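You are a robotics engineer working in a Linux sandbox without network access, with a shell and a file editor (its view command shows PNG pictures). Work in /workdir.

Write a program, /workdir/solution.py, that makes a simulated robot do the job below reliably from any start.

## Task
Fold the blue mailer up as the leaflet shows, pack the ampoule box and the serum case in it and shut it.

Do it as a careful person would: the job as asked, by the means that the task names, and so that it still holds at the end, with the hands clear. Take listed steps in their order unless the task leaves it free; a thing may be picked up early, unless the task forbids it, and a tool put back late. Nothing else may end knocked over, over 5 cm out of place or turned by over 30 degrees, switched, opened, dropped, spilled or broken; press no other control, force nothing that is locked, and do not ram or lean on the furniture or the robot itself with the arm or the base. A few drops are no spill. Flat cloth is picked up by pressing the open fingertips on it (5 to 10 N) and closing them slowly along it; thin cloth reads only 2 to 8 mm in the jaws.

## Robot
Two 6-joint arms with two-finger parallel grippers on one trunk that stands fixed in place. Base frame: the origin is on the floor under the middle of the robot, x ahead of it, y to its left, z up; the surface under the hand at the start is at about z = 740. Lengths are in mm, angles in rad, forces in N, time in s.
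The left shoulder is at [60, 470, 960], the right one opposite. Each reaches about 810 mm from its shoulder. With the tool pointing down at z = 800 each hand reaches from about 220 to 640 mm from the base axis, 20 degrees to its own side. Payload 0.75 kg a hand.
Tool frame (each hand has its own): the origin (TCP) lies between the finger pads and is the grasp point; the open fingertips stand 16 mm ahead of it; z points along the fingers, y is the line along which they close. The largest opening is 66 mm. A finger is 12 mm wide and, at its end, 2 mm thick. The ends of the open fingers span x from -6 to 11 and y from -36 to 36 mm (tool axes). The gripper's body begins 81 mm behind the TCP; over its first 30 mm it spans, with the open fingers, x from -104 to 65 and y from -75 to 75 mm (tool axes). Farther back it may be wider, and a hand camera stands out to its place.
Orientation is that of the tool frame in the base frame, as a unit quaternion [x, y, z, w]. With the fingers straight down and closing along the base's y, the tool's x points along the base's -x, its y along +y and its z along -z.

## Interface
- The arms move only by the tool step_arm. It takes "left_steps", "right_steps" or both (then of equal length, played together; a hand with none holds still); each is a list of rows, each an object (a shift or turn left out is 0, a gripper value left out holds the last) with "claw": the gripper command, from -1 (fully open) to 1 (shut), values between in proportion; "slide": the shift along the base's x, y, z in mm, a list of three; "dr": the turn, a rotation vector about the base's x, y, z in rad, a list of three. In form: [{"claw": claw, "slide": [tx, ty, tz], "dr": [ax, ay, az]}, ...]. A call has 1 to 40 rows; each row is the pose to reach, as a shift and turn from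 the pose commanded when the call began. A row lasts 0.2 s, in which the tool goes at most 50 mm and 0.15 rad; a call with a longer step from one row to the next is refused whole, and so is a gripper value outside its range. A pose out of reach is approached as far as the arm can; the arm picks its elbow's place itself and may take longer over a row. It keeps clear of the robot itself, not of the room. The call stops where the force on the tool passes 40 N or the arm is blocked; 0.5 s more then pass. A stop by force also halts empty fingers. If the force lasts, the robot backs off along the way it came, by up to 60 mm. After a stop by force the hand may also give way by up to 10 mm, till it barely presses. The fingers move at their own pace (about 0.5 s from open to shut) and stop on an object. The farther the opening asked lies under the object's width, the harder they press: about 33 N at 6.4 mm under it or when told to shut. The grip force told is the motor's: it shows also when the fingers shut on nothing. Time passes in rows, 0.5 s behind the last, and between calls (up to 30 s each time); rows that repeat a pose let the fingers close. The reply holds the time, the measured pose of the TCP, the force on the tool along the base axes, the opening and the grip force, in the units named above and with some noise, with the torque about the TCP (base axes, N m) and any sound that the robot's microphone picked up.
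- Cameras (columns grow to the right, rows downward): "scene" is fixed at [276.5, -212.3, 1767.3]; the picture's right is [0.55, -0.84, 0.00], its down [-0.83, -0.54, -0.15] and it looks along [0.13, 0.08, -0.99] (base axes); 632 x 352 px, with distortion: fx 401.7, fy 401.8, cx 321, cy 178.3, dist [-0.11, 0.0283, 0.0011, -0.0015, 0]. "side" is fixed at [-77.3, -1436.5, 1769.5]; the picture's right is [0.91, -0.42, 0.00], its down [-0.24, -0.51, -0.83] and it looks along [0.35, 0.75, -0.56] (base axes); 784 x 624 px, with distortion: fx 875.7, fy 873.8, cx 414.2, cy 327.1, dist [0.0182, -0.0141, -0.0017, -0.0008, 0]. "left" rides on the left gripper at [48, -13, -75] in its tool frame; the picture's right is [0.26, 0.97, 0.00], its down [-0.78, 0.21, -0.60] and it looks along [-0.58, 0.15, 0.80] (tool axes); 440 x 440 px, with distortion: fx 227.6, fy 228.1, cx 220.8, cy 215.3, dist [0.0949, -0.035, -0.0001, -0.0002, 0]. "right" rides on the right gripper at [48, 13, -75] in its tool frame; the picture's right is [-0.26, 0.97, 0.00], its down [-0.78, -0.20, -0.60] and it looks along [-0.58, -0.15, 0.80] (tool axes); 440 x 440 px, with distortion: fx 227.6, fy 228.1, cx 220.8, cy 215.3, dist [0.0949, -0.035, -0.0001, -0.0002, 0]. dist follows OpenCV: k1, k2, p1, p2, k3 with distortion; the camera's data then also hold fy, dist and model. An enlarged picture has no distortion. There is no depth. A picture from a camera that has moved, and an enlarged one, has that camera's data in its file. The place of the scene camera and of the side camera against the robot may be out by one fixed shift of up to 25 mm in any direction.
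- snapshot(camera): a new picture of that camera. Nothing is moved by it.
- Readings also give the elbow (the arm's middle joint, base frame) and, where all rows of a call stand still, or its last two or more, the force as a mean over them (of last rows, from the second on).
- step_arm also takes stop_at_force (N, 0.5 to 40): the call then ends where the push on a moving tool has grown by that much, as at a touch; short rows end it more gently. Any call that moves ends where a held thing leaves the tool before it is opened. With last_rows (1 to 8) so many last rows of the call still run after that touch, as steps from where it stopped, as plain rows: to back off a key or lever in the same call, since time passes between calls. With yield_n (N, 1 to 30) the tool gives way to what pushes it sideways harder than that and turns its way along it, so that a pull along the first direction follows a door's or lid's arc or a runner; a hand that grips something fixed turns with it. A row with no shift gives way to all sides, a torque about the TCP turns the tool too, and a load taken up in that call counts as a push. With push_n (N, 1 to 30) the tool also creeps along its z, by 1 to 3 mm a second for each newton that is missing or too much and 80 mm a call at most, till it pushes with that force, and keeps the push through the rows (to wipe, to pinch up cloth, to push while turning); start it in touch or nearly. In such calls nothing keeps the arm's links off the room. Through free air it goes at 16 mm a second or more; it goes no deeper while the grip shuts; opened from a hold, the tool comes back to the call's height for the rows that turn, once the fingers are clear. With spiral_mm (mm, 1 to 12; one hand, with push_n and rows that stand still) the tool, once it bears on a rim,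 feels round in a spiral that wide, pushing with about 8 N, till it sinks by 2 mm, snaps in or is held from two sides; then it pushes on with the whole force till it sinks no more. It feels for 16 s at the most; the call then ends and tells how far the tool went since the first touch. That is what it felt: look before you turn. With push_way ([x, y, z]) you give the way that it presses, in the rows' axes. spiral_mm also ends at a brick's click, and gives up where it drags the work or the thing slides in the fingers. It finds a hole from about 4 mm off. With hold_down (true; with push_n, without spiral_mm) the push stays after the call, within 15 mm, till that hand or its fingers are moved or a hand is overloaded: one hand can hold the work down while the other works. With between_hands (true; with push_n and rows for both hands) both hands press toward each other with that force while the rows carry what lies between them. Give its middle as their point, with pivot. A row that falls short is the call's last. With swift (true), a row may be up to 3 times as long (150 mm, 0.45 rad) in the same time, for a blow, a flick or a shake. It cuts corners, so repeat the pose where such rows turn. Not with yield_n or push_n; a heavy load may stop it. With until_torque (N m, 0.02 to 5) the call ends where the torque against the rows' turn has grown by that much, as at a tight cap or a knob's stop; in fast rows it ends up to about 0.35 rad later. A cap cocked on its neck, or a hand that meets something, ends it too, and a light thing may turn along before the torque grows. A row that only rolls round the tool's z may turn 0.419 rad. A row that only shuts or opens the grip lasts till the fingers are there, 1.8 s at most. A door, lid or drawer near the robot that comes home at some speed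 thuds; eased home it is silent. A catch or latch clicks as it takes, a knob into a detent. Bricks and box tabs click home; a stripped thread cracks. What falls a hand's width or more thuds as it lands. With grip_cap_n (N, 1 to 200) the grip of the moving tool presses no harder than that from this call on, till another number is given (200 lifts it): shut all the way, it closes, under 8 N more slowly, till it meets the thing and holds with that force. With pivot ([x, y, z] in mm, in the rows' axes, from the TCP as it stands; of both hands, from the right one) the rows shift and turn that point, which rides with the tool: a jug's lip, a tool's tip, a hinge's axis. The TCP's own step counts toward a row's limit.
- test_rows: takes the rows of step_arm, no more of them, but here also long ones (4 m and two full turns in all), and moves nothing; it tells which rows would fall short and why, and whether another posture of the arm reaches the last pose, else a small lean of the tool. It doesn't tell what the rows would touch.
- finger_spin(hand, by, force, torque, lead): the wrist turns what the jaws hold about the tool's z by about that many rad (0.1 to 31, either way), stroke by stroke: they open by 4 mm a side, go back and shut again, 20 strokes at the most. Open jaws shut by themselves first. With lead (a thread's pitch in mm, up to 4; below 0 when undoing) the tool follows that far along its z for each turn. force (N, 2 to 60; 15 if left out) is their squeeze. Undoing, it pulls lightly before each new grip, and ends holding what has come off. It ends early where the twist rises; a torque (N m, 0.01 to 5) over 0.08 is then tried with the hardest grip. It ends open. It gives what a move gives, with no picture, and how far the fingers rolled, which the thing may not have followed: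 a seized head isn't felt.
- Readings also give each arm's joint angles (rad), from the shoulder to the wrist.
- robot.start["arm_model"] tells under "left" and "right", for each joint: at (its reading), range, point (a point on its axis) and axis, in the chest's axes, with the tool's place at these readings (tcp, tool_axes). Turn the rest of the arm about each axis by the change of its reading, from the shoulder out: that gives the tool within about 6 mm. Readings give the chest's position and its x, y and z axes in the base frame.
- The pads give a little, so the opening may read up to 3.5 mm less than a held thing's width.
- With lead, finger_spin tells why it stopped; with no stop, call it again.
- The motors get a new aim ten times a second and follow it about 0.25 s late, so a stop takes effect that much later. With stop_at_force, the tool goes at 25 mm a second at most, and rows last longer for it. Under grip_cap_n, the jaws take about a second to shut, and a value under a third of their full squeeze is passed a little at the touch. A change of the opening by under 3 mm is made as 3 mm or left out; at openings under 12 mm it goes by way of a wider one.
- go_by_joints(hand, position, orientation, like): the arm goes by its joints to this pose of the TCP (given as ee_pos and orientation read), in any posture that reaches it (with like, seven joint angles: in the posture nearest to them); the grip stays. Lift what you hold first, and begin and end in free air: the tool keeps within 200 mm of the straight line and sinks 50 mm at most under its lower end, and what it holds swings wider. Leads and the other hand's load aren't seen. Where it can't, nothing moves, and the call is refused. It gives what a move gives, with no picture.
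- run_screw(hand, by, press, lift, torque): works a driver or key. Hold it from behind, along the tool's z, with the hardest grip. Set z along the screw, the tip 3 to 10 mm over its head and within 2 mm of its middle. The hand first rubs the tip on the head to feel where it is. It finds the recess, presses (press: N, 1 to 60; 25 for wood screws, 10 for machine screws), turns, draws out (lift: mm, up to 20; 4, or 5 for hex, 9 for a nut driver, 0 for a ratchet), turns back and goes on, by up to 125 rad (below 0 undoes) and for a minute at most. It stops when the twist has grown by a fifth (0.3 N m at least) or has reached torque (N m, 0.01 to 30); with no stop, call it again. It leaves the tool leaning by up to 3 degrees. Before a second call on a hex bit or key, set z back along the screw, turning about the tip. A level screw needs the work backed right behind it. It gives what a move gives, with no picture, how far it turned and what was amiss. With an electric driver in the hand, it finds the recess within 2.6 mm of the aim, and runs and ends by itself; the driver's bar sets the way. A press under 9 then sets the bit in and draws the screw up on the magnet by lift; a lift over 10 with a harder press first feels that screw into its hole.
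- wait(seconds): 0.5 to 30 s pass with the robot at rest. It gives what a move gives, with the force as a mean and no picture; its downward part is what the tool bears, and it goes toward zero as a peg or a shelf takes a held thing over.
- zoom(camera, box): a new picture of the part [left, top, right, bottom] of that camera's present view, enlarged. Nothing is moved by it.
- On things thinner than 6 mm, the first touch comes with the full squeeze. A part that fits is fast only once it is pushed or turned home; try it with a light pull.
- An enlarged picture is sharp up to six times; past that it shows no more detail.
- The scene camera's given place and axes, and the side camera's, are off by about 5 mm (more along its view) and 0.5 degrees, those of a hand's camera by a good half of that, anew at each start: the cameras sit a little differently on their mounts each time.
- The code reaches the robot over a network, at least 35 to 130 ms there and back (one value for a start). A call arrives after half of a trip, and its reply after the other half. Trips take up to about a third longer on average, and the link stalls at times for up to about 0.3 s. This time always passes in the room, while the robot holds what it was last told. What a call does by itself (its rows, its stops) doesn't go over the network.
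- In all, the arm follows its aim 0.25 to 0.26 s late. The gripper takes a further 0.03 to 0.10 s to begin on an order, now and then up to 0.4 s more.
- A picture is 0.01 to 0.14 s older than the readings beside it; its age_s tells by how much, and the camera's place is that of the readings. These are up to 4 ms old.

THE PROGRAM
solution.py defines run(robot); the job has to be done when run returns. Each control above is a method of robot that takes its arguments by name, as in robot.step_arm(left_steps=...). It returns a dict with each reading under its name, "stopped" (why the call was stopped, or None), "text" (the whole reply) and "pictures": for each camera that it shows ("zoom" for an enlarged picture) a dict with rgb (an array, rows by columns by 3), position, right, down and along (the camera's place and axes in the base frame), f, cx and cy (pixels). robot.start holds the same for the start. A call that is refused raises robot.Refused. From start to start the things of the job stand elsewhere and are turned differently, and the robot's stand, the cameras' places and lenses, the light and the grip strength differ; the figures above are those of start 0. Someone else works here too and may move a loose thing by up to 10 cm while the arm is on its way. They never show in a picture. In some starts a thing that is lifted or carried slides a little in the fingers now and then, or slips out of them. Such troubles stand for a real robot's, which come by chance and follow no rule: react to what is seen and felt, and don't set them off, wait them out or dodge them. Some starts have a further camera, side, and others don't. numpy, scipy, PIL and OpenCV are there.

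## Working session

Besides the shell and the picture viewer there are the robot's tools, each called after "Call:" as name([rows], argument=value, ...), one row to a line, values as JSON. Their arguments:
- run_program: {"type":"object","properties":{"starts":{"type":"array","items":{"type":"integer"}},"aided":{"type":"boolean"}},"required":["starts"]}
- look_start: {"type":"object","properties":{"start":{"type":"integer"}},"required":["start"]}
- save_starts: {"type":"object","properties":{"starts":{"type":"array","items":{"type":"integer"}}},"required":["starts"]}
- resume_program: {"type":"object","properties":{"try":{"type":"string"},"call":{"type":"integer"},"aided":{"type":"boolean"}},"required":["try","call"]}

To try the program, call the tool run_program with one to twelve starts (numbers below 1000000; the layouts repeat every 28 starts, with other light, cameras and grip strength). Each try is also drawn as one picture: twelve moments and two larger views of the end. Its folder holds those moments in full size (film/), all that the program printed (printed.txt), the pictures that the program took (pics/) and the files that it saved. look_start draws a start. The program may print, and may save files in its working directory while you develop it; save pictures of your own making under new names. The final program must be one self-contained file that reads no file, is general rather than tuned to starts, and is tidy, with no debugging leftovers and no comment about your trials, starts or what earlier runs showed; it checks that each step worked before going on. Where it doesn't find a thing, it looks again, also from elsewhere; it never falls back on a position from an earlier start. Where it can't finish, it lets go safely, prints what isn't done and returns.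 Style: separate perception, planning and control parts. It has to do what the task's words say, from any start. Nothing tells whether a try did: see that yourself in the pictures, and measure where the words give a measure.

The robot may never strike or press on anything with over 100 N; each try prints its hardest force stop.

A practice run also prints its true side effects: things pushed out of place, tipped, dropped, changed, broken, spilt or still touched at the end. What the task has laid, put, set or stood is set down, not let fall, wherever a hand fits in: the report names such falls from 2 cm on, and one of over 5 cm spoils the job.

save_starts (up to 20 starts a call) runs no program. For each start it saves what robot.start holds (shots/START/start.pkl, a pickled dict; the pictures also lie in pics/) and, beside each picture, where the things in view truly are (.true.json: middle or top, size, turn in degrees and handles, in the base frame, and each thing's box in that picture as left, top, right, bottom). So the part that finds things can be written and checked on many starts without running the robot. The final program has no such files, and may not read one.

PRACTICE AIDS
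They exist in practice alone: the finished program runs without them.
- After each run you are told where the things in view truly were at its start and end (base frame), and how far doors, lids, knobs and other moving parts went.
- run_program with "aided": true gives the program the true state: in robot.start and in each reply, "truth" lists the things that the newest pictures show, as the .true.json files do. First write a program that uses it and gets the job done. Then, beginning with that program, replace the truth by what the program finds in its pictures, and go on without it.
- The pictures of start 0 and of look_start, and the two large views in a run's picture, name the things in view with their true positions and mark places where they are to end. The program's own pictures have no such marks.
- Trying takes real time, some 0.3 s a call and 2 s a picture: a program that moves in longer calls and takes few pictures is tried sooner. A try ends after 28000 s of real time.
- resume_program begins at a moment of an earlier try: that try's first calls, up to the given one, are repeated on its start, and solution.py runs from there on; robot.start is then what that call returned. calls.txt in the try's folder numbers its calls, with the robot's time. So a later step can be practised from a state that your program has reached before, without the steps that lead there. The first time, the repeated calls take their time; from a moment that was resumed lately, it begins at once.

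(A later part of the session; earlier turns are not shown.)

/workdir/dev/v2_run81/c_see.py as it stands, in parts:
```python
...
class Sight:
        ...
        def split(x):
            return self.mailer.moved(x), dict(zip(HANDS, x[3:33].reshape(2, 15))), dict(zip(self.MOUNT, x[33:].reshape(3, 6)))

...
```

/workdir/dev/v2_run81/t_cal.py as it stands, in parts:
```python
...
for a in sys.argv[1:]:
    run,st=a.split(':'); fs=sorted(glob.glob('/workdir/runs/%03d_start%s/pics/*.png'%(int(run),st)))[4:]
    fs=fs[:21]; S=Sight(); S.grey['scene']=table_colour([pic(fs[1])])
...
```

```bash
cd /workdir/runs; ls 081_start58; head -c 700 081_start58/calls.txt; echo; tail -5 081_start58/calls.txt | cut -c1-300; for s in 56 58 59 63 68; do echo "== $s"; grep -n -i "stopped\|force" 081_start$s/calls.txt | cut -c1-160 | head -9; done; ls 081_start79/pics | tail -8; cd ../dev/v2; grep -n "def plan_pry" -A24 d_plan.py; grep -n "def plan_raise_side" -A13 d_plan.py; grep -n "def plan_shove" -A12 d_plan.py
```

```text
calls.txt
film
film.png
pics
printed.txt
solution.py
1 0.1 s snapshot
2 2.1 s go_by_joints
3 3.3 s go_by_joints
4 3.4 s snapshot
5 3.4 s snapshot
6 4.1 s zoom
7 12.8 s step_arm
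8 13.7 s step_arm
9 13.8 s snapshot
10 16.1 s step_arm
11 16.1 s snapshot
12 18.1 s step_arm
13 18.1 s snapshot
14 21.1 s step_arm
15 21.1 s snapshot
16 23.3 s step_arm
17 23.4 s snapshot
18 27.2 s step_arm
19 27.3 s snapshot
20 30.8 s step_arm
21 30.9 s snapshot
22 33.9 s step_arm
23 33.9 s snapshot
24 37.7 s step_arm
25 42.1 s step_arm
26 42.1 s snapshot
27 45.3 s step_arm
28 45.3 s snapshot
29 50.0 s step_arm
30 50.1 s snapshot
31 52.0 s step_arm
32 52.1 s snapshot
33 58.0 s step_arm
34 58.1 s snapshot
35 61.9 s step_arm
36 61.9 s snapshot
37 67.7 s step_arm
38 67.7 
719 1521.8 s go_by_joints
720 1526.0 s step_arm
721 1526.8 s go_by_joints
722 1527.5 s go_by_joints
723 1528.3 s go_by_joints
== 56
== 58
== 59
== 63
== 68
253_zoom.json
253_zoom.png
254_right.json
254_right.png
269_zoom.json
269_zoom.png
270_right.json
270_right.png
275:def plan_pry(bench, flap):
276-    """Breaks a flat flap's crease: one finger nicks the edge off the table, then gets under it and lifts it."""
277-    edge, azimuth, length, top, finger, grip = {'inner': ((221.6, 0, 0), 180, 63, 48, 1, 4), 'wing': ((134.8, 192, 0), 180, 53, 31, 1, 4),
278-                                                'front': ((30, -121, 0), 90, 62, 39, -1, 6)}[flap]
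279-    R, out = pointing(azimuth, 9, 90 * finger), -bearing(azimuth)
280-
281-    def at(angle, off, up=0.0):
282-        arc = (out * math.cos(rad(angle)) + UP * math.sin(rad(angle))) * (length + off)
283-        return bench.pose(R, edge - out * length + arc + UP * (1.5 + up), 33 * finger)
284-
285-    plan, inward = [Stroke(at(0, 15, 80), OPEN)], -bench.vec(out)
286-    for cap, angles in ((grip, [2, 4]), (grip + 1, np.linspace(3, top, 9))):
287-        plan += [Stroke(at(0, 6, 10), pace=15, dwell=2, settle=True),
288-                 Stroke([at(0, 4, up) for up in (4, 0, -1.5, -1.5)], push=np.outer([0, 0, 1, 2], -UP)),
289-                 Stroke(at(0, 3, -1.5), 44, push=inward * 1.5 - UP * 3, dwell=4, cap=cap),
290-                 Stroke([at(angle, 2) for angle in angles], push=inward * 2.5, cap=cap),
291-                 Stroke(at(angles[-1], 10), OPEN, pace=3, dwell=2, cap=cap)]
292-    return plan + [Stroke(at(top, 15, 40), pace=30)]
293-
294-
295-def plan_back(bench, top):
296-    """Folds the back wall, with one finger under the lid's wing."""
297-    marks, turns = [0, 15, 80, 145], [pointing(180, 55, 90), pointing(180, 55, 90, 15), pointing(180, 45, 0), pointing(180, 45, 0, -5)]
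298-
299-    def at(angle):
407:def plan_raise_side(bench):
408-    """Wedges a finger deep under a side flap and raises the outer wall; then the finger goes up the flap and bends it inward."""
409-    def at(X, Z, tilt=52):
410-        return bench.pose(pointing(178, tilt, 90, np.interp(Z, [15, 60], [0, 8])), [X, -15, Z], 33)
411-
412-    low = np.clip(bench.lift('inner', 221.6, 0) / 2, 3.5, 7)
413-    raising = [at(93.2 + 86 * math.cos(angle), 1.5 + 86 * math.sin(angle)) for angle in np.radians(np.linspace(8, 95, 22))]
414-    keys = [(86, 87, 52), (79, 98, 52), (67, 97, 52), (55, 89, 52), (47, 78, 50), (44, 67, 48)][:6 if bench.upright() > 83 else 4]
415-    bending = [at(*key) for key in dense(keys, 3)[1:]]
416-    return [Stroke(at(255, 70), OPEN), Stroke(at(236, low + 8), pace=15, settle=True),
417-            Stroke([at(228, low), at(205, low), at(181, 9)], pace=5),
418-            Stroke(raising + bending), Stroke([at(55, 92), at(85, 112), at(150, 120), at(220, 110)], pace=15)]
419-
420-
624:def plan_shove(bench, block, end):
625-    """Pushes a block in the box away from the hand's side until its near face is at end, with the back of the shut fingers."""
626-    start = block.corners()[:, 0].max()
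627-
628-    def at(X, Z):
629-        return bench.pose(pointing(180, 8, 90, 14), [X, np.clip(block.T[1, 3] + 3, -12, 16), Z])
630-
631-    return [Stroke(at(190, 110), SHUT), Stroke([at(start + 15, 100), at(start + 15, 30)], pace=20, settle=True),
632-            Stroke([at(start + 12, 11), at(end + 5.5, 11), at(start + 15, 14)], pace=5),
633-            Stroke([at(start + 15, 100), at(190, 110)], pace=25)]
```

View /workdir/runs/081_start58/film.png

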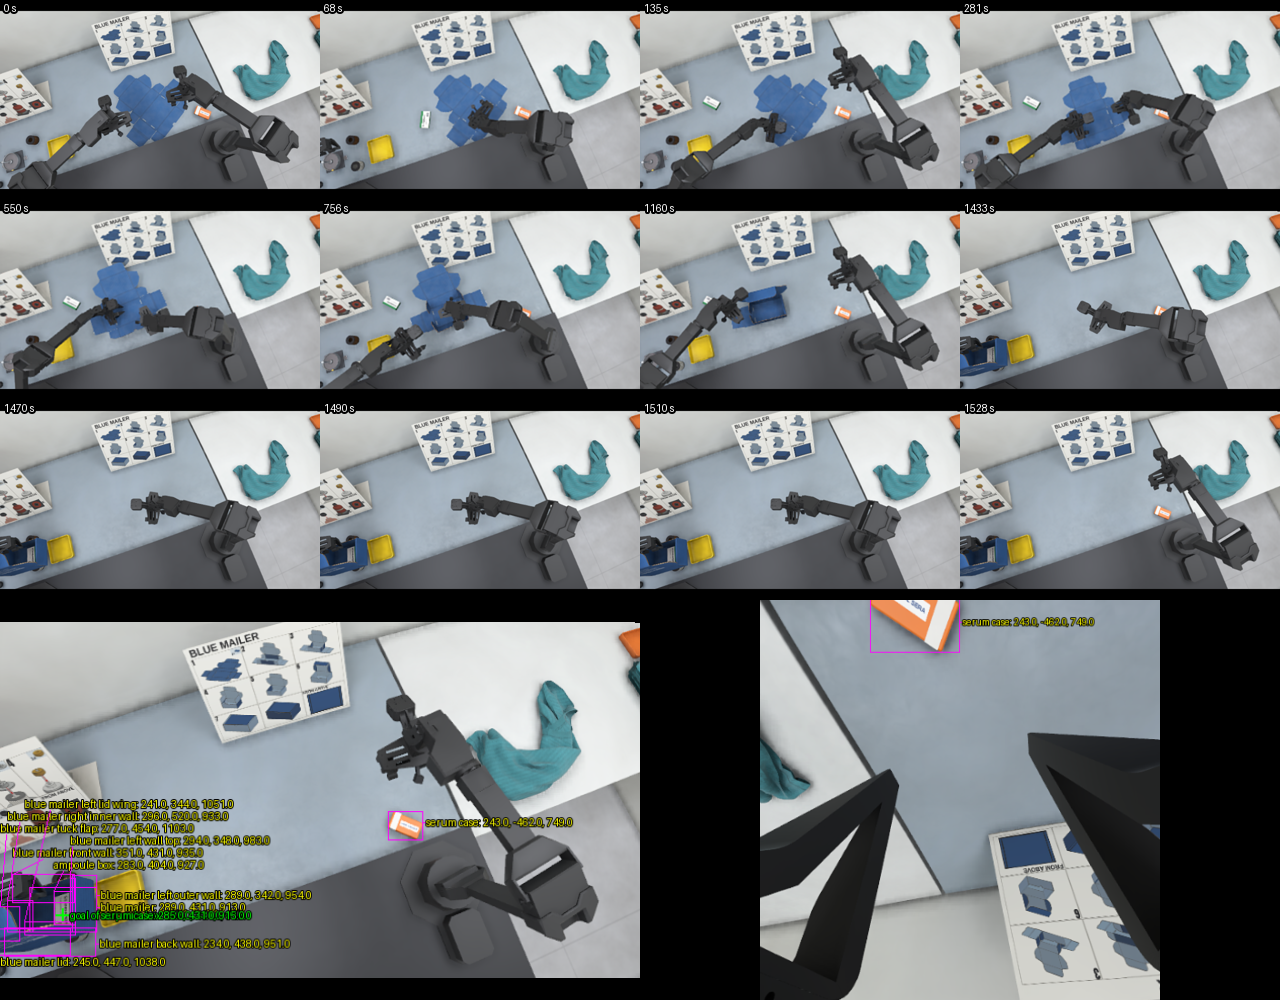

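```bash
cd /workdir/runs; cat > /workdir/dev/v2/mont.py <<'EOF'
import sys,glob,cv2,numpy as np,os
d,out,lo,hi,pat=sys.argv[1],sys.argv[2],int(sys.argv[3]),int(sys.argv[4]),sys.argv[5]
step=int(sys.argv[6]) if len(sys.argv)>6 else 1
fs=[f for f in sorted(glob.glob(d+'/pics/*.png'),key=lambda f:int(os.path.basename(f).split('_')[0])) if lo<=int(os.path.basename(f).split('_')[0])<=hi and any(p in f for p in pat.split(','))][::step][:24]
ims=[]
for f in fs:
    im=cv2.imread(f); k=260/im.shape[0]; im=cv2.resize(im,None,fx=k,fy=k,interpolation=cv2.INTER_AREA); x=max(0,(im.shape[1]-300)//2); im=im[:,x:x+300]; im=np.pad(im,((0,260-im.shape[0]),(0,300-im.shape[1]),(0,0))); cv2.putText(im,os.path.basename(f)[:-4],(3,15),0,.5,(0,255,255),2); ims.append(im)
ims+=[0*ims[0]]*(-len(ims)%6)
cv2.imwrite(out,np.vstack([np.hstack(ims[i:i+6]) for i in range(0,len(ims),6)]))
EOF
ls 081_start58/pics | grep png | tail -130 | tr '\n' ' ' | sed 's/.png//g'; echo; ls 081_start79/pics | grep png | tail -45 | tr '\n' ' '| sed 's/.png//g'; echo; ls 081_start59/pics | grep png | tail -90 | tr '\n' ' '| sed 's/.png//g'; echo;  ls 081_start56/pics | grep png | tail -120 | tr '\n' ' '| sed 's/.png//g'; echo; cat 081_start79/pics/270_right.json | head -c 600; for s in 56 58 59; do echo; awk '$4=="go_by_joints"{printf "%s(%d) ",$1,$2}' 081_start$s/calls.txt; done
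```

```text
366_right 368_zoom 369_right 376_zoom 377_right 379_right 384_zoom 389_zoom 390_left 396_zoom 397_left 399_zoom 400_left 407_zoom 408_left 413_zoom 417_zoom 418_right 428_zoom 429_right 435_zoom 439_zoom 440_left 451_zoom 452_right 462_zoom 463_right 466_zoom 467_right 481_zoom 482_right 484_right 486_right 493_zoom 494_right 496_right 499_right 504_zoom 509_zoom 510_left 513_zoom 514_right 517_zoom 526_zoom 527_left 530_zoom 531_right 534_zoom 542_zoom 543_left 546_zoom 547_right 550_zoom 563_zoom 564_right 567_zoom 579_zoom 580_right 584_zoom 596_zoom 597_right 600_zoom 612_zoom 613_right 616_zoom 620_zoom 621_left 630_zoom 631_left 633_zoom 634_left 648_zoom 649_left 656_zoom 657_left 662_zoom 675_zoom 676_right 678_zoom 679_left 681_scene 682_left 685_zoom 686_left 688_zoom 689_left 692_left 693_left 695_left 697_left 699_zoom 700_left 702_left 708_zoom 709_left 716_zoom 717_right 718_scene 720_right 721_scene 723_right 724_scene 729_zoom 730_right 731_scene 733_right 734_scene 736_right 737_scene 742_zoom 743_right 744_scene 746_right 747_scene 749_right 750_scene 755_zoom 756_right 757_scene 759_right 760_scene 762_right 763_scene 768_zoom 769_right 770_scene 772_right 773_scene 775_right 776_scene 
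054_scene 055_left 056_scene 057_left 060_zoom 061_left 064_zoom 065_left 068_left 069_left 072_left 074_left 077_left 079_left 088_scene 089_left 090_scene 091_right 093_zoom 094_right 098_zoom 113_zoom 114_right 118_zoom 123_zoom 124_left 140_zoom 141_left 147_zoom 152_zoom 153_right 169_zoom 170_right 186_zoom 187_right 203_zoom 204_right 220_zoom 221_right 236_zoom 237_right 253_zoom 254_right 269_zoom 270_right 
570_left 582_zoom 583_right 586_zoom 587_right 594_zoom 595_right 598_zoom 599_right 603_zoom 607_zoom 608_left 619_zoom 620_right 623_zoom 624_right 636_zoom 637_right 640_zoom 641_right 644_zoom 648_zoom 649_left 661_zoom 662_right 665_zoom 666_right 676_zoom 677_right 680_zoom 681_right 684_zoom 688_zoom 689_left 701_zoom 702_right 705_zoom 706_right 716_zoom 717_right 720_zoom 721_right 725_zoom 729_zoom 730_left 741_zoom 742_right 745_zoom 746_right 753_zoom 754_right 758_zoom 759_right 762_zoom 766_zoom 767_left 778_zoom 779_right 781_zoom 782_right 794_zoom 795_right 798_zoom 799_right 802_zoom 806_zoom 807_left 818_zoom 819_right 822_zoom 823_right 835_zoom 836_right 838_right 841_zoom 842_right 845_zoom 852_zoom 853_right 856_zoom 863_zoom 864_right 867_zoom 875_zoom 876_right 879_zoom 883_zoom 884_left 895_zoom 896_right 
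516_zoom 517_left 528_zoom 529_right 533_zoom 534_right 547_zoom 548_right 550_right 553_zoom 554_right 558_zoom 562_zoom 563_left 573_zoom 574_right 588_zoom 589_right 592_zoom 593_right 596_zoom 603_zoom 604_right 607_zoom 615_zoom 616_right 619_zoom 626_zoom 627_right 630_zoom 637_zoom 638_right 641_zoom 645_zoom 646_left 657_zoom 658_right 660_zoom 661_right 674_zoom 675_right 679_zoom 680_right 683_zoom 690_zoom 691_right 694_zoom 701_zoom 702_right 705_zoom 712_zoom 713_right 716_zoom 724_zoom 725_right 728_zoom 732_zoom 733_left 743_zoom 744_right 747_zoom 748_right 756_zoom 757_right 760_zoom 761_right 764_zoom 771_zoom 772_right 775_zoom 779_zoom 780_left 790_zoom 791_right 794_zoom 795_right 802_zoom 803_right 806_zoom 807_right 810_zoom 814_zoom 815_left 825_zoom 826_right 828_zoom 829_right 837_zoom 838_right 841_zoom 842_right 845_zoom 849_zoom 850_left 860_zoom 861_right 863_zoom 864_right 872_zoom 873_right 876_zoom 877_right 880_zoom 884_zoom 885_left 895_zoom 896_right 899_zoom 900_right 907_zoom 908_right 912_zoom 913_right 916_zoom 920_zoom 921_left 931_zoom 932_right 935_zoom 936_right 
{"position": [224.2, -373.5, 912.6], "right": [-0.8666, 0.4886, 0.1012], "down": [0.3306, 0.4102, 0.85], "along": [0.3738, 0.7701, -0.517], "f": 227.6, "cx": 220.8, "cy": 215.3, "fy": 228.1, "dist": [0.0949, -0.035, -0.0001, -0.0002, 0], "model": "radial", "age_s": 0.033}
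2(2) 3(3) 489(1155) 492(1163) 528(1263) 531(1272) 612(1448) 615(1457) 691(1618) 694(1628) 736(1726) 739(1735) 770(1813) 773(1822) 804(1899) 807(1909) 839(1989) 842(1998) 874(2075) 877(2085) 
2(2) 3(3) 454(1016) 455(1016) 470(1044) 471(1044) 486(1072) 487(1073) 655(1424) 656(1424) 667(1440) 669(1445) 680(1460) 682(1465) 693(1480) 695(1486) 706(1501) 708(1506) 719(1521) 721(1526) 722(1527) 723(1528) 
2(2) 3(3) 442(964) 445(973) 497(1089) 500(1097) 533(1171) 536(1179) 573(1264) 576(1273) 612(1358) 615(1367) 651(1456) 654(1464) 687(1543) 690(1551) 726(1639) 729(1647) 766(1736) 769(1744) 833(1885) 836(1894) 
```

```bash
cd /workdir/runs; M="python3 /workdir/dev/v2/mont.py"; $M 081_start58 /workdir/tmp/a.png 692 720 .png; $M 081_start79 /workdir/tmp/b.png 98 270 .png; $M 081_start59 /workdir/tmp/c.png 370 600 zoom 2; $M 081_start56 /workdir/tmp/d.png 370 936 zoom 4; sed -n 630,657p 081_start58/calls.txt | tr '\n' ';'; echo; sed -n 418,446p 081_start59/calls.txt | tr '\n' ';'; echo; sed -n 470,500p 081_start59/calls.txt | tr '\n' ';'; sed -n 40,125p ../dev/v2/e_control.py
```

```text
630 1386.5 s zoom;631 1386.5 s snapshot;632 1388.7 s step_arm;633 1390.5 s step_arm;634 1390.5 s snapshot;635 1390.6 s snapshot;636 1392.9 s step_arm;637 1392.9 s snapshot;638 1399.5 s step_arm;639 1399.6 s snapshot;640 1401.3 s step_arm;641 1401.4 s zoom;642 1402.0 s snapshot;643 1403.9 s step_arm;644 1404.0 s snapshot;645 1405.4 s step_arm;646 1406.6 s step_arm;647 1408.2 s step_arm;648 1409.7 s step_arm;649 1410.9 s step_arm;650 1410.9 s zoom;651 1411.0 s snapshot;652 1413.9 s step_arm;653 1415.8 s step_arm;654 1423.2 s step_arm;655 1424.0 s go_by_joints;656 1424.8 s go_by_joints;657 1428.0 s step_arm;
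418 919.3 s step_arm;419 920.5 s step_arm;420 921.6 s step_arm;421 922.8 s step_arm;422 923.9 s step_arm;423 925.1 s step_arm;424 926.5 s step_arm;425 929.4 s step_arm;426 934.8 s step_arm;427 934.9 s zoom;428 934.9 s snapshot;429 940.6 s step_arm;430 941.5 s step_arm;431 941.5 s zoom;432 941.6 s snapshot;433 946.2 s step_arm;434 947.0 s step_arm;435 947.0 s zoom;436 947.1 s snapshot;437 954.0 s step_arm;438 955.5 s step_arm;439 956.7 s step_arm;440 958.6 s step_arm;441 964.0 s step_arm;442 964.8 s go_by_joints;443 967.0 s step_arm;444 972.2 s step_arm;445 973.0 s go_by_joints;446 976.2 s step_arm;
470 1026.4 s step_arm;471 1029.4 s step_arm;472 1029.4 s zoom;473 1029.5 s snapshot;474 1035.3 s step_arm;475 1036.7 s step_arm;476 1038.1 s step_arm;477 1040.4 s step_arm;478 1042.2 s step_arm;479 1045.4 s step_arm;480 1047.6 s step_arm;481 1056.2 s step_arm;482 1057.0 s step_arm;483 1060.2 s step_arm;484 1060.2 s zoom;485 1060.3 s snapshot;486 1064.9 s step_arm;487 1065.0 s zoom;488 1065.0 s snapshot;489 1069.6 s step_arm;490 1070.4 s step_arm;491 1070.5 s zoom;492 1070.5 s snapshot;493 1081.7 s step_arm;494 1082.8 s step_arm;495 1084.8 s step_arm;496 1088.3 s step_arm;497 1089.1 s go_by_joints;498 1091.2 s step_arm;499 1096.4 s step_arm;500 1097.3 s go_by_joints;    def joints(self, hand):
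        return self.sight.joints(hand, self.aim[hand])

    def target(self, hand):
        return self.sight.tool(hand, self.aim[hand])

    def posture(self, hand, T):
        return posture(hand, shifted(T, -self.sight.errors[hand][12:]))

    def room(self, hand):
        other = OTHER[hand]
        return Room(hand, self.sight.mailer, hull(self.pose(other), self.opening(other)), self.load[hand])

    def rows(self, hand, path, opening=None):
        """For each posture: the readings aimed at, the way in which each joint drags, the pose to command and the opening."""
        out, last, way = [], self.aim[hand], self.way[hand]
        for q, width in zip(self.sight.readings(hand, path), np.broadcast_to(opening, len(path))):
            way, last = np.clip(way + (q - last) / 0.002, -1, 1), q
            out.append((q, way, ARMS[hand].forward(q + self.bias[hand] + way * self.FRICTION), width))
        return out

    def stroke_rows(self, hand, stroke):
        poses = polyline(self.target(hand), stroke.poses, stroke.pace) if stroke.pace else stroke.poses
        path = np.array([self.posture(hand, T) for T in poses])
        if stroke.push is not None:
            path += [ARMS[hand].torques(q, force) / self.STIFFNESS for q, force in zip(path, np.broadcast_to(stroke.push, (len(path), 3)))]
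        rows = self.rows(hand, path, stroke.opening)
        return rows + rows[-1:] * stroke.dwell

    def step(self, hand, T, opening):
        row = {'slide': (T[:3, 3] - self.cmd[hand][:3, 3]).tolist(), 'dr': rotvec(T[:3, :3] @ self.cmd[hand][:3, :3].T).tolist()}
        return row if opening is None else {**row, 'claw': float(np.clip(1 - opening / 33, -1, 1))}

    def play(self, rows, cap=200):
        """Plays rows of equal number for one hand or both, in as many calls as that takes."""
        rows = {hand: list(part) for hand, part in rows.items()}
        while any(rows.values()):
            last, steps, taken = dict(self.cmd), {hand: [] for hand in rows}, 0
            for together in zip(*rows.values()):
                parts = max(len(line(last[hand], row[2], 49.0, 0.148)) for hand, row in zip(rows, together))
                if taken and any(len(part) + parts > 40 for part in steps.values()):
                    break
                for hand, (_, _, T, opening) in zip(rows, together):
                    steps[hand] += [self.step(hand, blend(last[hand], T, (k + 1) / parts), opening) for k in range(parts)]
                    last[hand] = T
                taken += 1
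            options = {'grip_cap_n': cap} if any(self.cap[hand] != cap for hand in rows) else {}
            self.now = self.robot.step_arm(**{hand + '_steps': part for hand, part in steps.items()}, **options)
            self.clicks += sum(line.count('click') for line in self.now['text'].splitlines() if line.startswith('heard'))
            for hand, part in rows.items():
                self.aim[hand], self.way[hand], self.cmd[hand], _ = part[taken - 1]
                self.cap[hand] = cap
            if self.now['stopped'] or 'out of reach' in self.now['text']:
                taken = self.after_stop(rows, taken)
            rows = {hand: part[taken:] for hand, part in rows.items()}

    def after_stop(self, rows, taken):
        """The number of rows done, where the stop was only for a flap that got away from the fingers."""
        for hand in rows:
            self.aim[hand], self.cmd[hand] = self.read_joints(hand), self.read_pose(hand)
        reason = self.now['stopped'] or 'a pose is out of reach'
        if 'left the tool' not in reason or any(self.load[hand] is not None for hand in rows):
            raise Setback(reason)
        return max(1, int(np.argmin([np.linalg.norm(row[0] - self.aim[hand]) for row in rows[hand][:taken]])))

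    def settle(self, hand, gain):
        """In free air, takes what is left of the joints' error into their bias."""
        self.bias[hand] = np.clip(self.bias[hand] + gain * (self.aim[hand] - self.read_joints(hand)), -0.06, 0.06)

    def perform(self, hand, strokes):
        for stroke in strokes:
            self.play({hand: self.stroke_rows(hand, stroke)}, stroke.cap)
            if stroke.settle:
                self.settle(hand, 0.7)

    def swing(self, hand, path, opening=None):
        self.play({hand: self.rows(hand, path, opening)})
        self.settle(hand, 0.4)

    def travel(self, hand, T, opening=None):
        """Goes to a pose by a free way."""
        if gap(self.target(hand), T) @ np.array([1, 100]) > 1:
            route = self.room(hand).route(self.joints(hand), self.posture(hand, T), max(self.opening(hand), opening or 0))
            self.swing(hand, route, opening)

    def approach(self, hand, plan):
```

View /workdir/tmp/a.png

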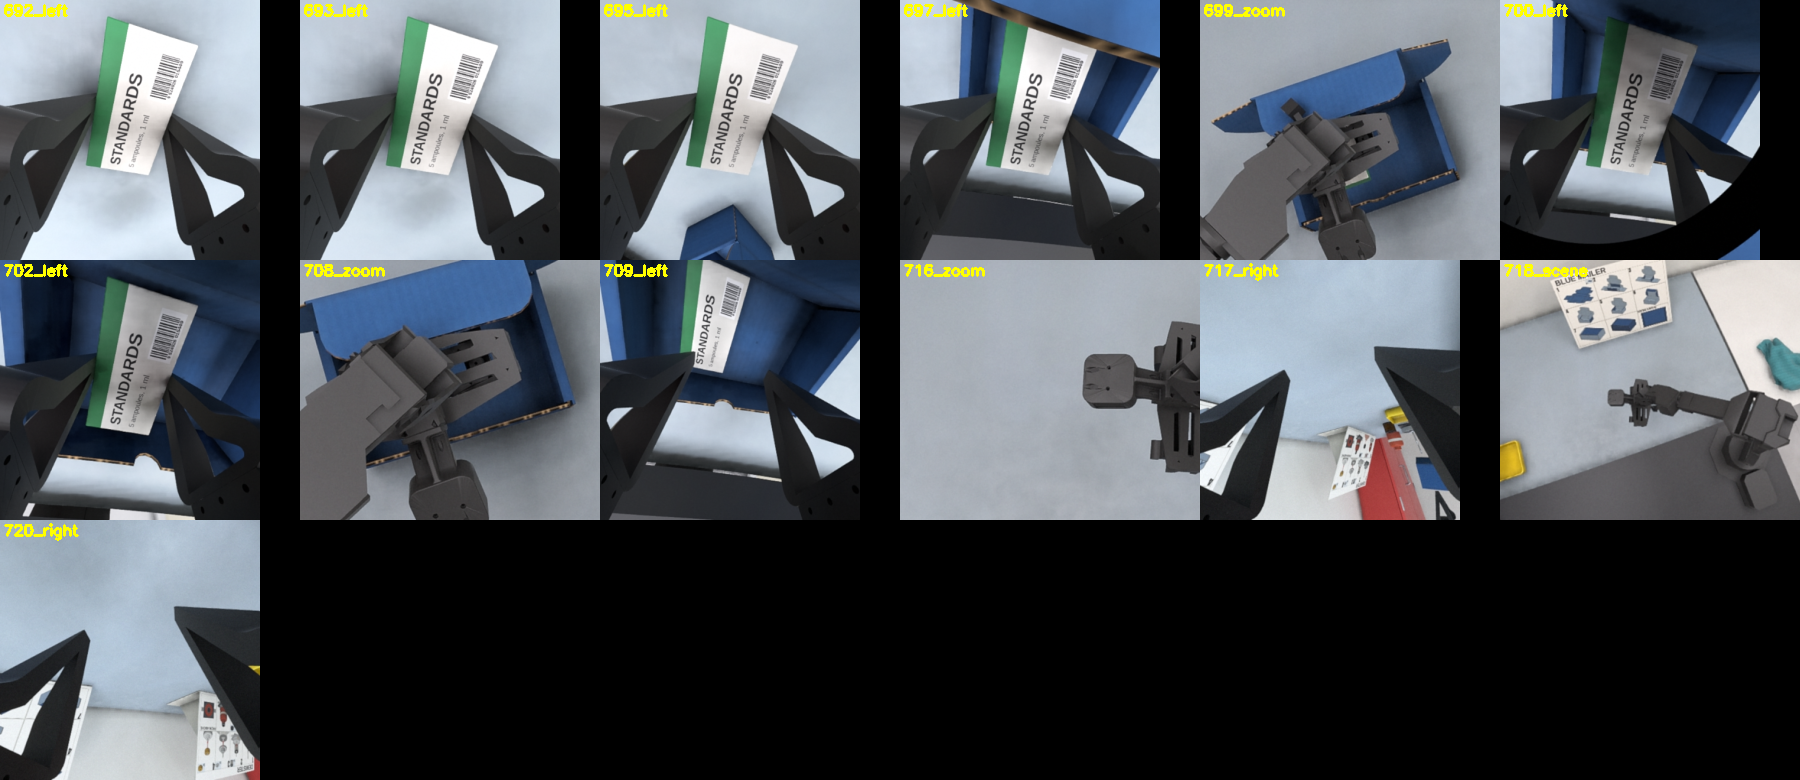

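View /workdir/tmp/b.png

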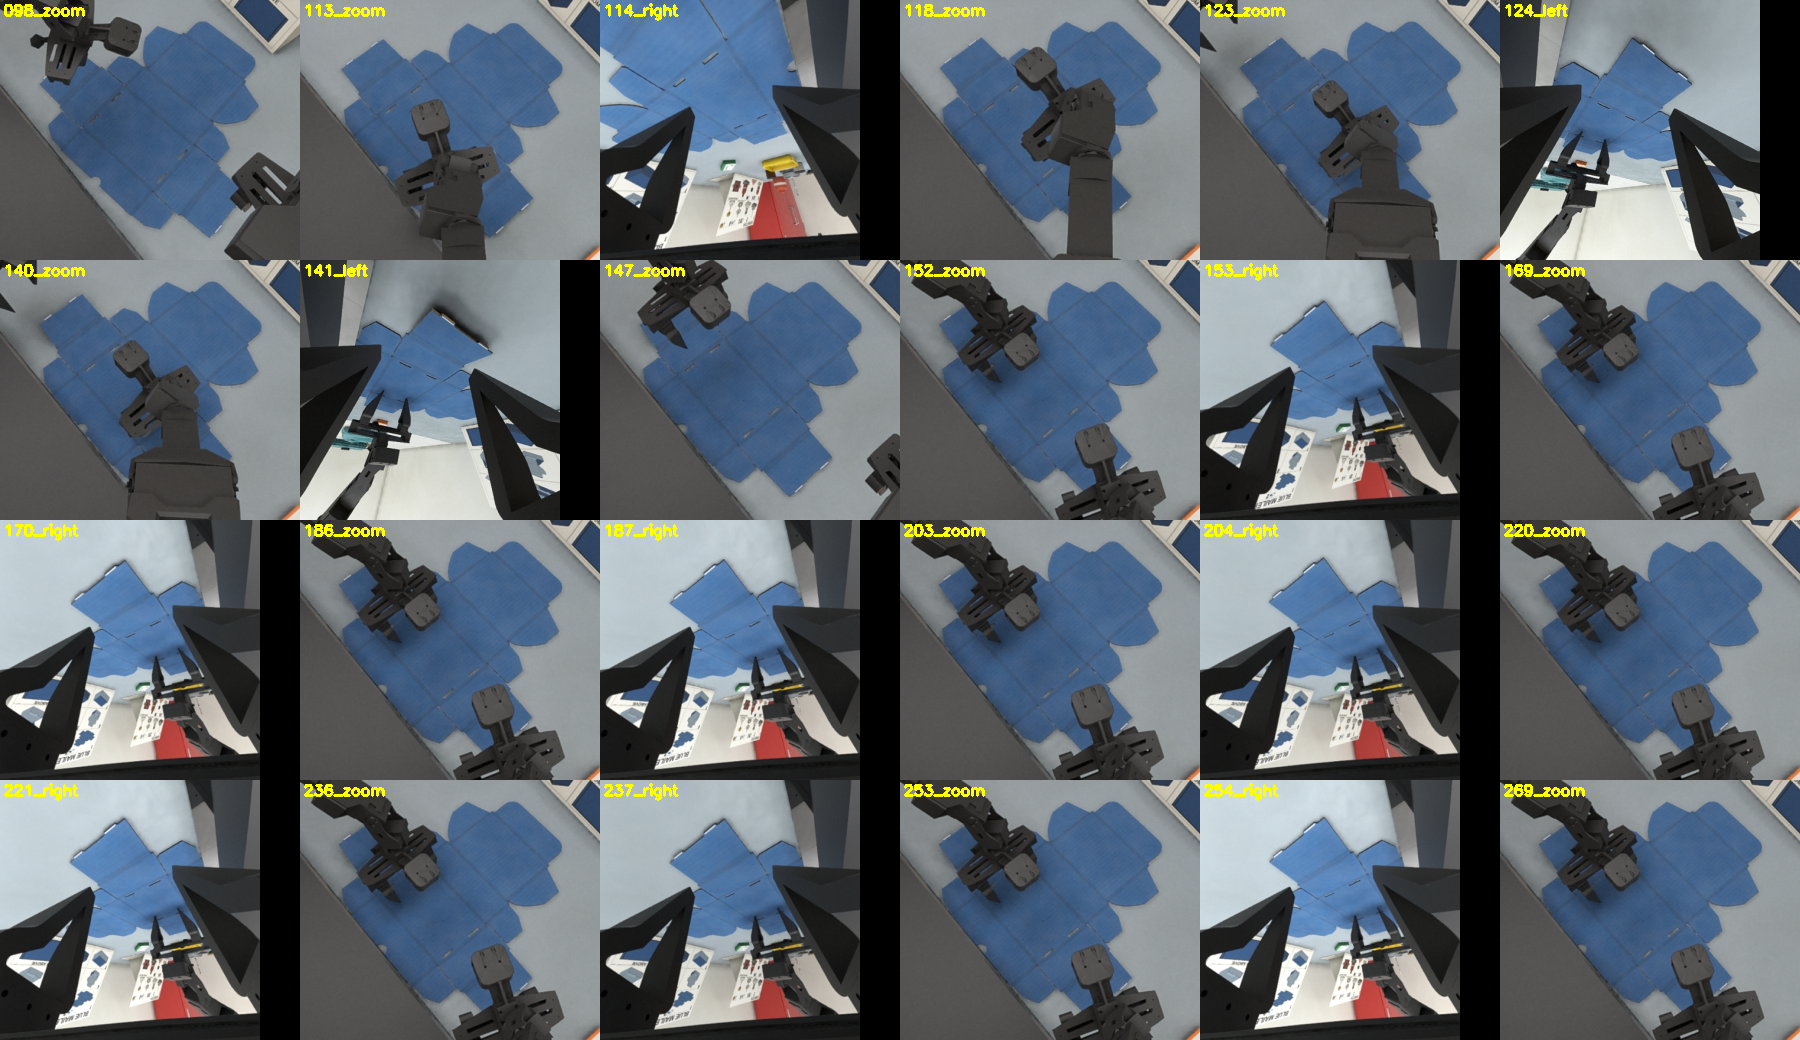

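View /workdir/tmp/c.png

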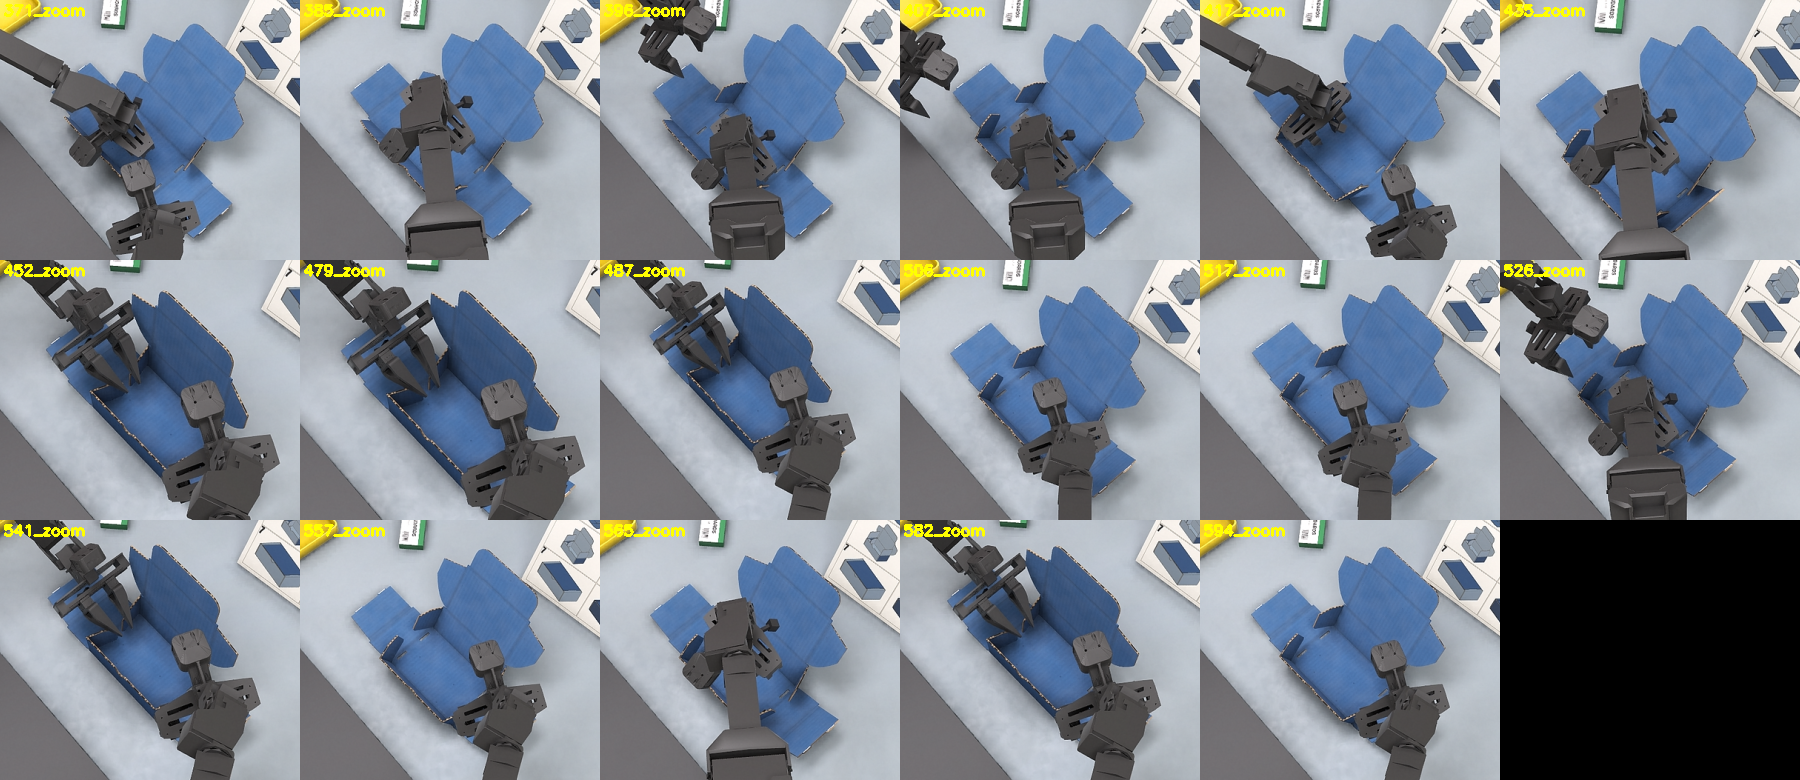

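View /workdir/tmp/d.png

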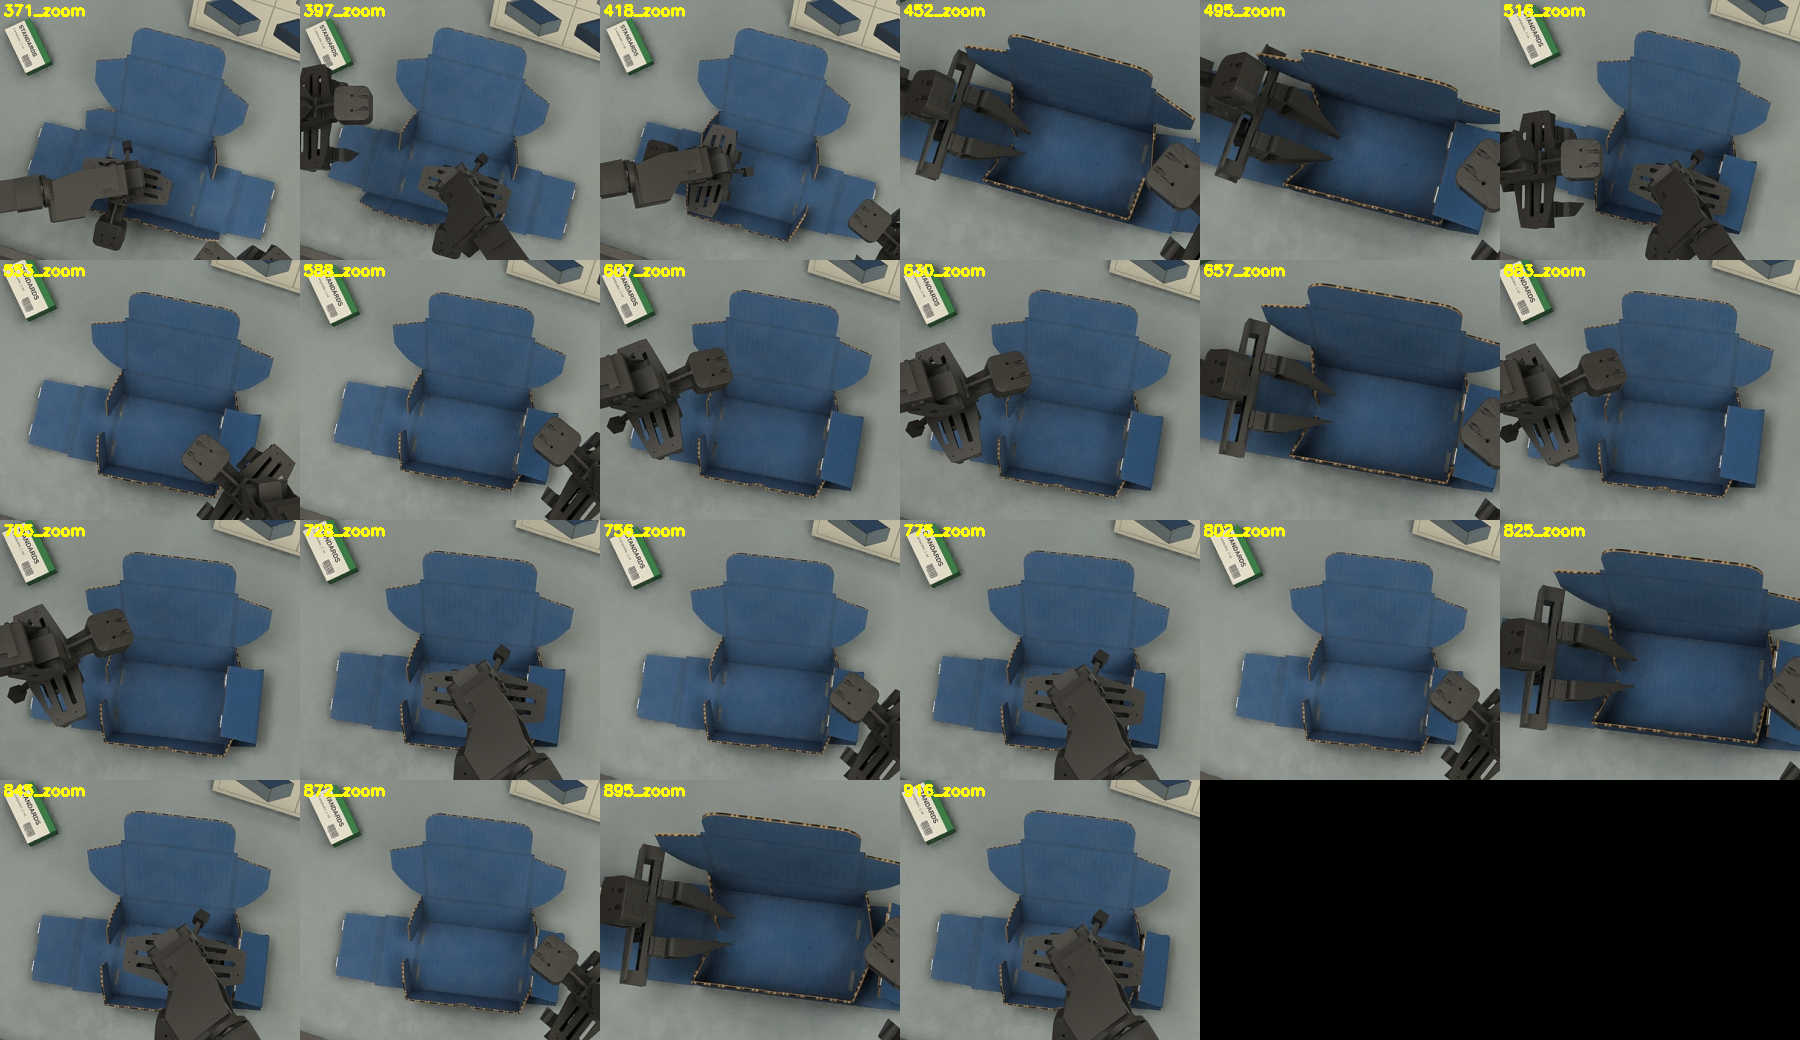

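```bash
cd /workdir/dev/v2; sed -n '/^# Where a hand holds/,/^def plan_pry/p' d_plan.py; sed -n '/^def plan_pinch_fold/,/^def plan_shut/p' d_plan.py
```

```text
# Where a hand holds the mailer down: the point, the ways in which the fingers may stand (azimuths, tilts, roll, lean), opening, force.
HOLDS = {'outer wall': ((135, -10, 3.5), ((150, 180, 210, 240), (5, 12, 20, 28, 36), 180, 0), SHUT, 12),
         'back ear': ((112, 92, 3.5), ((150, 180, 210, 240), (5, 12, 20, 28, 36), 180, 0), SHUT, 12),
         'floor side': ((55, 0, 3.5), ((180, 165, 195), (20, 28, 12, 36), 180, 0), OPEN, 15),
         'lid': ((45, 190, 3.5), ((180, 165, 150), (20, 28, 36, 44), 180, 0), OPEN, 15),
         'floor front': ((60, -35, 3.5), ((155, 170, 140), (20, 28, 12), 180, 0), 50, 15),
         'floor back': ((25, 25, 3.5), ((180, 170), (44,), 180, 0), 26, 14),
         'inner wall': ((182, -10, 3.5), ((180, 165, 195), (32, 38, 26), 180, 0), 50, 15),
         'floor middle': ((30, -5, 3.5), ((180,), (0,), 90, 10), 44, 15),
         'floor end': ((45, -3, 3.5), ((180,), (4,), 0, 6), 36, 16),
         'wall top': ((87, -20, WALL_TOP + 1), ((170,), (30, 24), 180, 0), 36, 18),
         'wall top, aslant': ((91, -18, WALL_TOP), ((176,), (48,), 180, 0), 56, 17)}


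def hold_pose(bench, hold, then=np.eye(4)):
    """The pose for a hold, and its ease there and after the move 'then'."""
    point, (azimuths, tilts, roll, lean), _, _ = HOLDS[hold]
    found = []
    for tilt, azimuth in itertools.product(tilts, azimuths):
        R = pointing(azimuth, tilt, roll, lean)
        T = bench.pose(R, point + R[:, 0] * 5.5 * np.sign(R[2, 0]))
        found.append((T, ease(bench.hand, [T, then @ T, shifted(T, UP * 110 - T[:3, 2] * 40)])))
    return max(found, key=lambda pair: pair[1])


def plan_hold(T, hold):
    opening, force = HOLDS[hold][2:]
    return [Stroke(shifted(T, UP * 100 - T[:3, 2] * 40), opening), Stroke(shifted(T, UP * 12), pace=20, settle=True),
            Stroke([shifted(T, UP * 6), T, T, T, T], push=np.outer([0, 0, 0.3, 0.7, 1], -UP * force))]


def plan_release(T, lift=10):
    return [Stroke([shifted(T, UP * lift), shifted(T, UP * lift - T[:3, 2] * 110)], pace=20)]


def slide_moves(mailer, place):
    """Moves that take the mailer to a place, keeping it as far from the leaflet as its start and its goal allow."""
    def near_edge(T):
        return np.vstack(mailer.placed(T).outlines())[:, 0].min()

    way, first, last = line(mailer.T, place, 8, 0.04), near_edge(mailer.T), near_edge(place)
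    shares = np.minimum(np.arange(1, len(way) + 1) / len(way) * (2 if last < first else 1), 1)
    return [shifted(T, EX * (first + (last - first) * share - near_edge(T))) @ inv(mailer.T) for T, share in zip(way, shares)]


def sliding_holds(bench):
    """The holds under which a hand can slide the mailer as it is now folded, the best first."""
    if bench.angle('outer') < 10:
        return ['outer wall', 'back ear'] if bench.angle('back') < 3 else ['outer wall']
    if bench.angle('outer') > 80:
        return ['wall top' if bench.angle('wing') < 45 else 'wall top, aslant']
    return []


def plan_slide(mailer, place):
    """For each hand the hold and its pose, and the moves that slide the mailer to a place; a hand alone only shifts it."""
    def grips(moves):
        found = {}
        for hand in HANDS:
            for hold in sliding_holds(Bench(hand, mailer)):
                T, freedom = hold_pose(Bench(hand, mailer), hold, moves[-1])
                if freedom > 0.2:
                    found[hand] = hold, T
                    break
        return found, moves

    both = grips(slide_moves(mailer, place))
    return both if len(both[0]) == 2 else grips(slide_moves(mailer, frame(mailer.T[:3, :3], (place[:3, 3] + mailer.T[:3, 3]) / 2)))


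def plan_pry(bench, flap):
def plan_pinch_fold(at, first, top, away):
    """Pinches a flap and turns it about its crease; at(angle, off) is the pose for that, drawn off the flap by so much."""
    rest = first + 0.53 * (top - first)
    return [Stroke(shifted(at(first, 35), away), 36), Stroke(at(first, 35), pace=25, settle=True), Stroke(at(first, 0), pace=10),
            Stroke(at(first, 0), SHUT, dwell=3),
            Stroke([at(angle, 0) for angle in (*np.linspace(first, top, 17)[1:], *np.linspace(top, rest, 8))]),
            Stroke(at(rest, 0), 26, dwell=2), Stroke([at(rest, 32), shifted(at(rest, 32), away)], pace=20)]


def lid_lean(bench):
    return bench.angle('back') + bench.angle('lid') - 90


def plan_tuck(bench):
    def at(angle, off):
        return bench.pose(pointing(180, 88, 0, angle + lid_lean(bench)), bench.on('tuck', [58 + off, 264.9, 1.5], {'tuck': angle}))

    return plan_pinch_fold(at, bench.angle('tuck'), 112, bench.vec([75, 0, 0]))


def plan_bend_wing(bench, top):
    """Bends a wing with fingers that come from above; they lean away from the tuck where that is bent already."""
    def at(angle, off):
        R = pointing(180 - angle, 27 if bench.angle('tuck') > 20 else 10, 180, lid_lean(bench))
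        return bench.pose(R, bench.on('wing', [121, 203 + off, 1.5], {'wing': angle}))

    return plan_pinch_fold(at, bench.angle('wing'), top, bench.vec([80, 0, 0]))


def plan_wing(bench, dwell):
    """Sweeps a wing in and squeezes it flat against the lid, so that it springs back to a right angle."""
    R = pointing(180, 72, 180)

    def at(angle, opening=OPEN):
        point = [81.6 + np.interp(angle, [60, 120], [42, 36]), np.interp(angle, [60, 120], [181, 188]), -2]
        return bench.pose(R, bench.on('wing', point, {'wing': angle}), opening / 2)

    first, aside = bench.angle('wing') - 50, bench.vec([85, 0, 20])
    squeeze = [(135, 54), (138, 42), (145, 30), (155, 21), (165, 14), (170, 10)]
    leave = [(160, 30), (140, 50), (120, OPEN), (100, OPEN), (85, OPEN), (70, OPEN)]
    return [Stroke(shifted(at(first), aside), OPEN), Stroke(at(first), pace=20, settle=True),
            Stroke([at(angle) for angle in np.linspace(first + 10, 135, 15)]),
            Stroke([at(*key) for key in squeeze + squeeze[-1:]], [opening for _, opening in squeeze] + [SHUT], dwell=dwell),
            Stroke([at(*key) for key in leave], [opening for _, opening in leave]), Stroke(shifted(at(70), aside), pace=25)]


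def plan_shut(bench):
```

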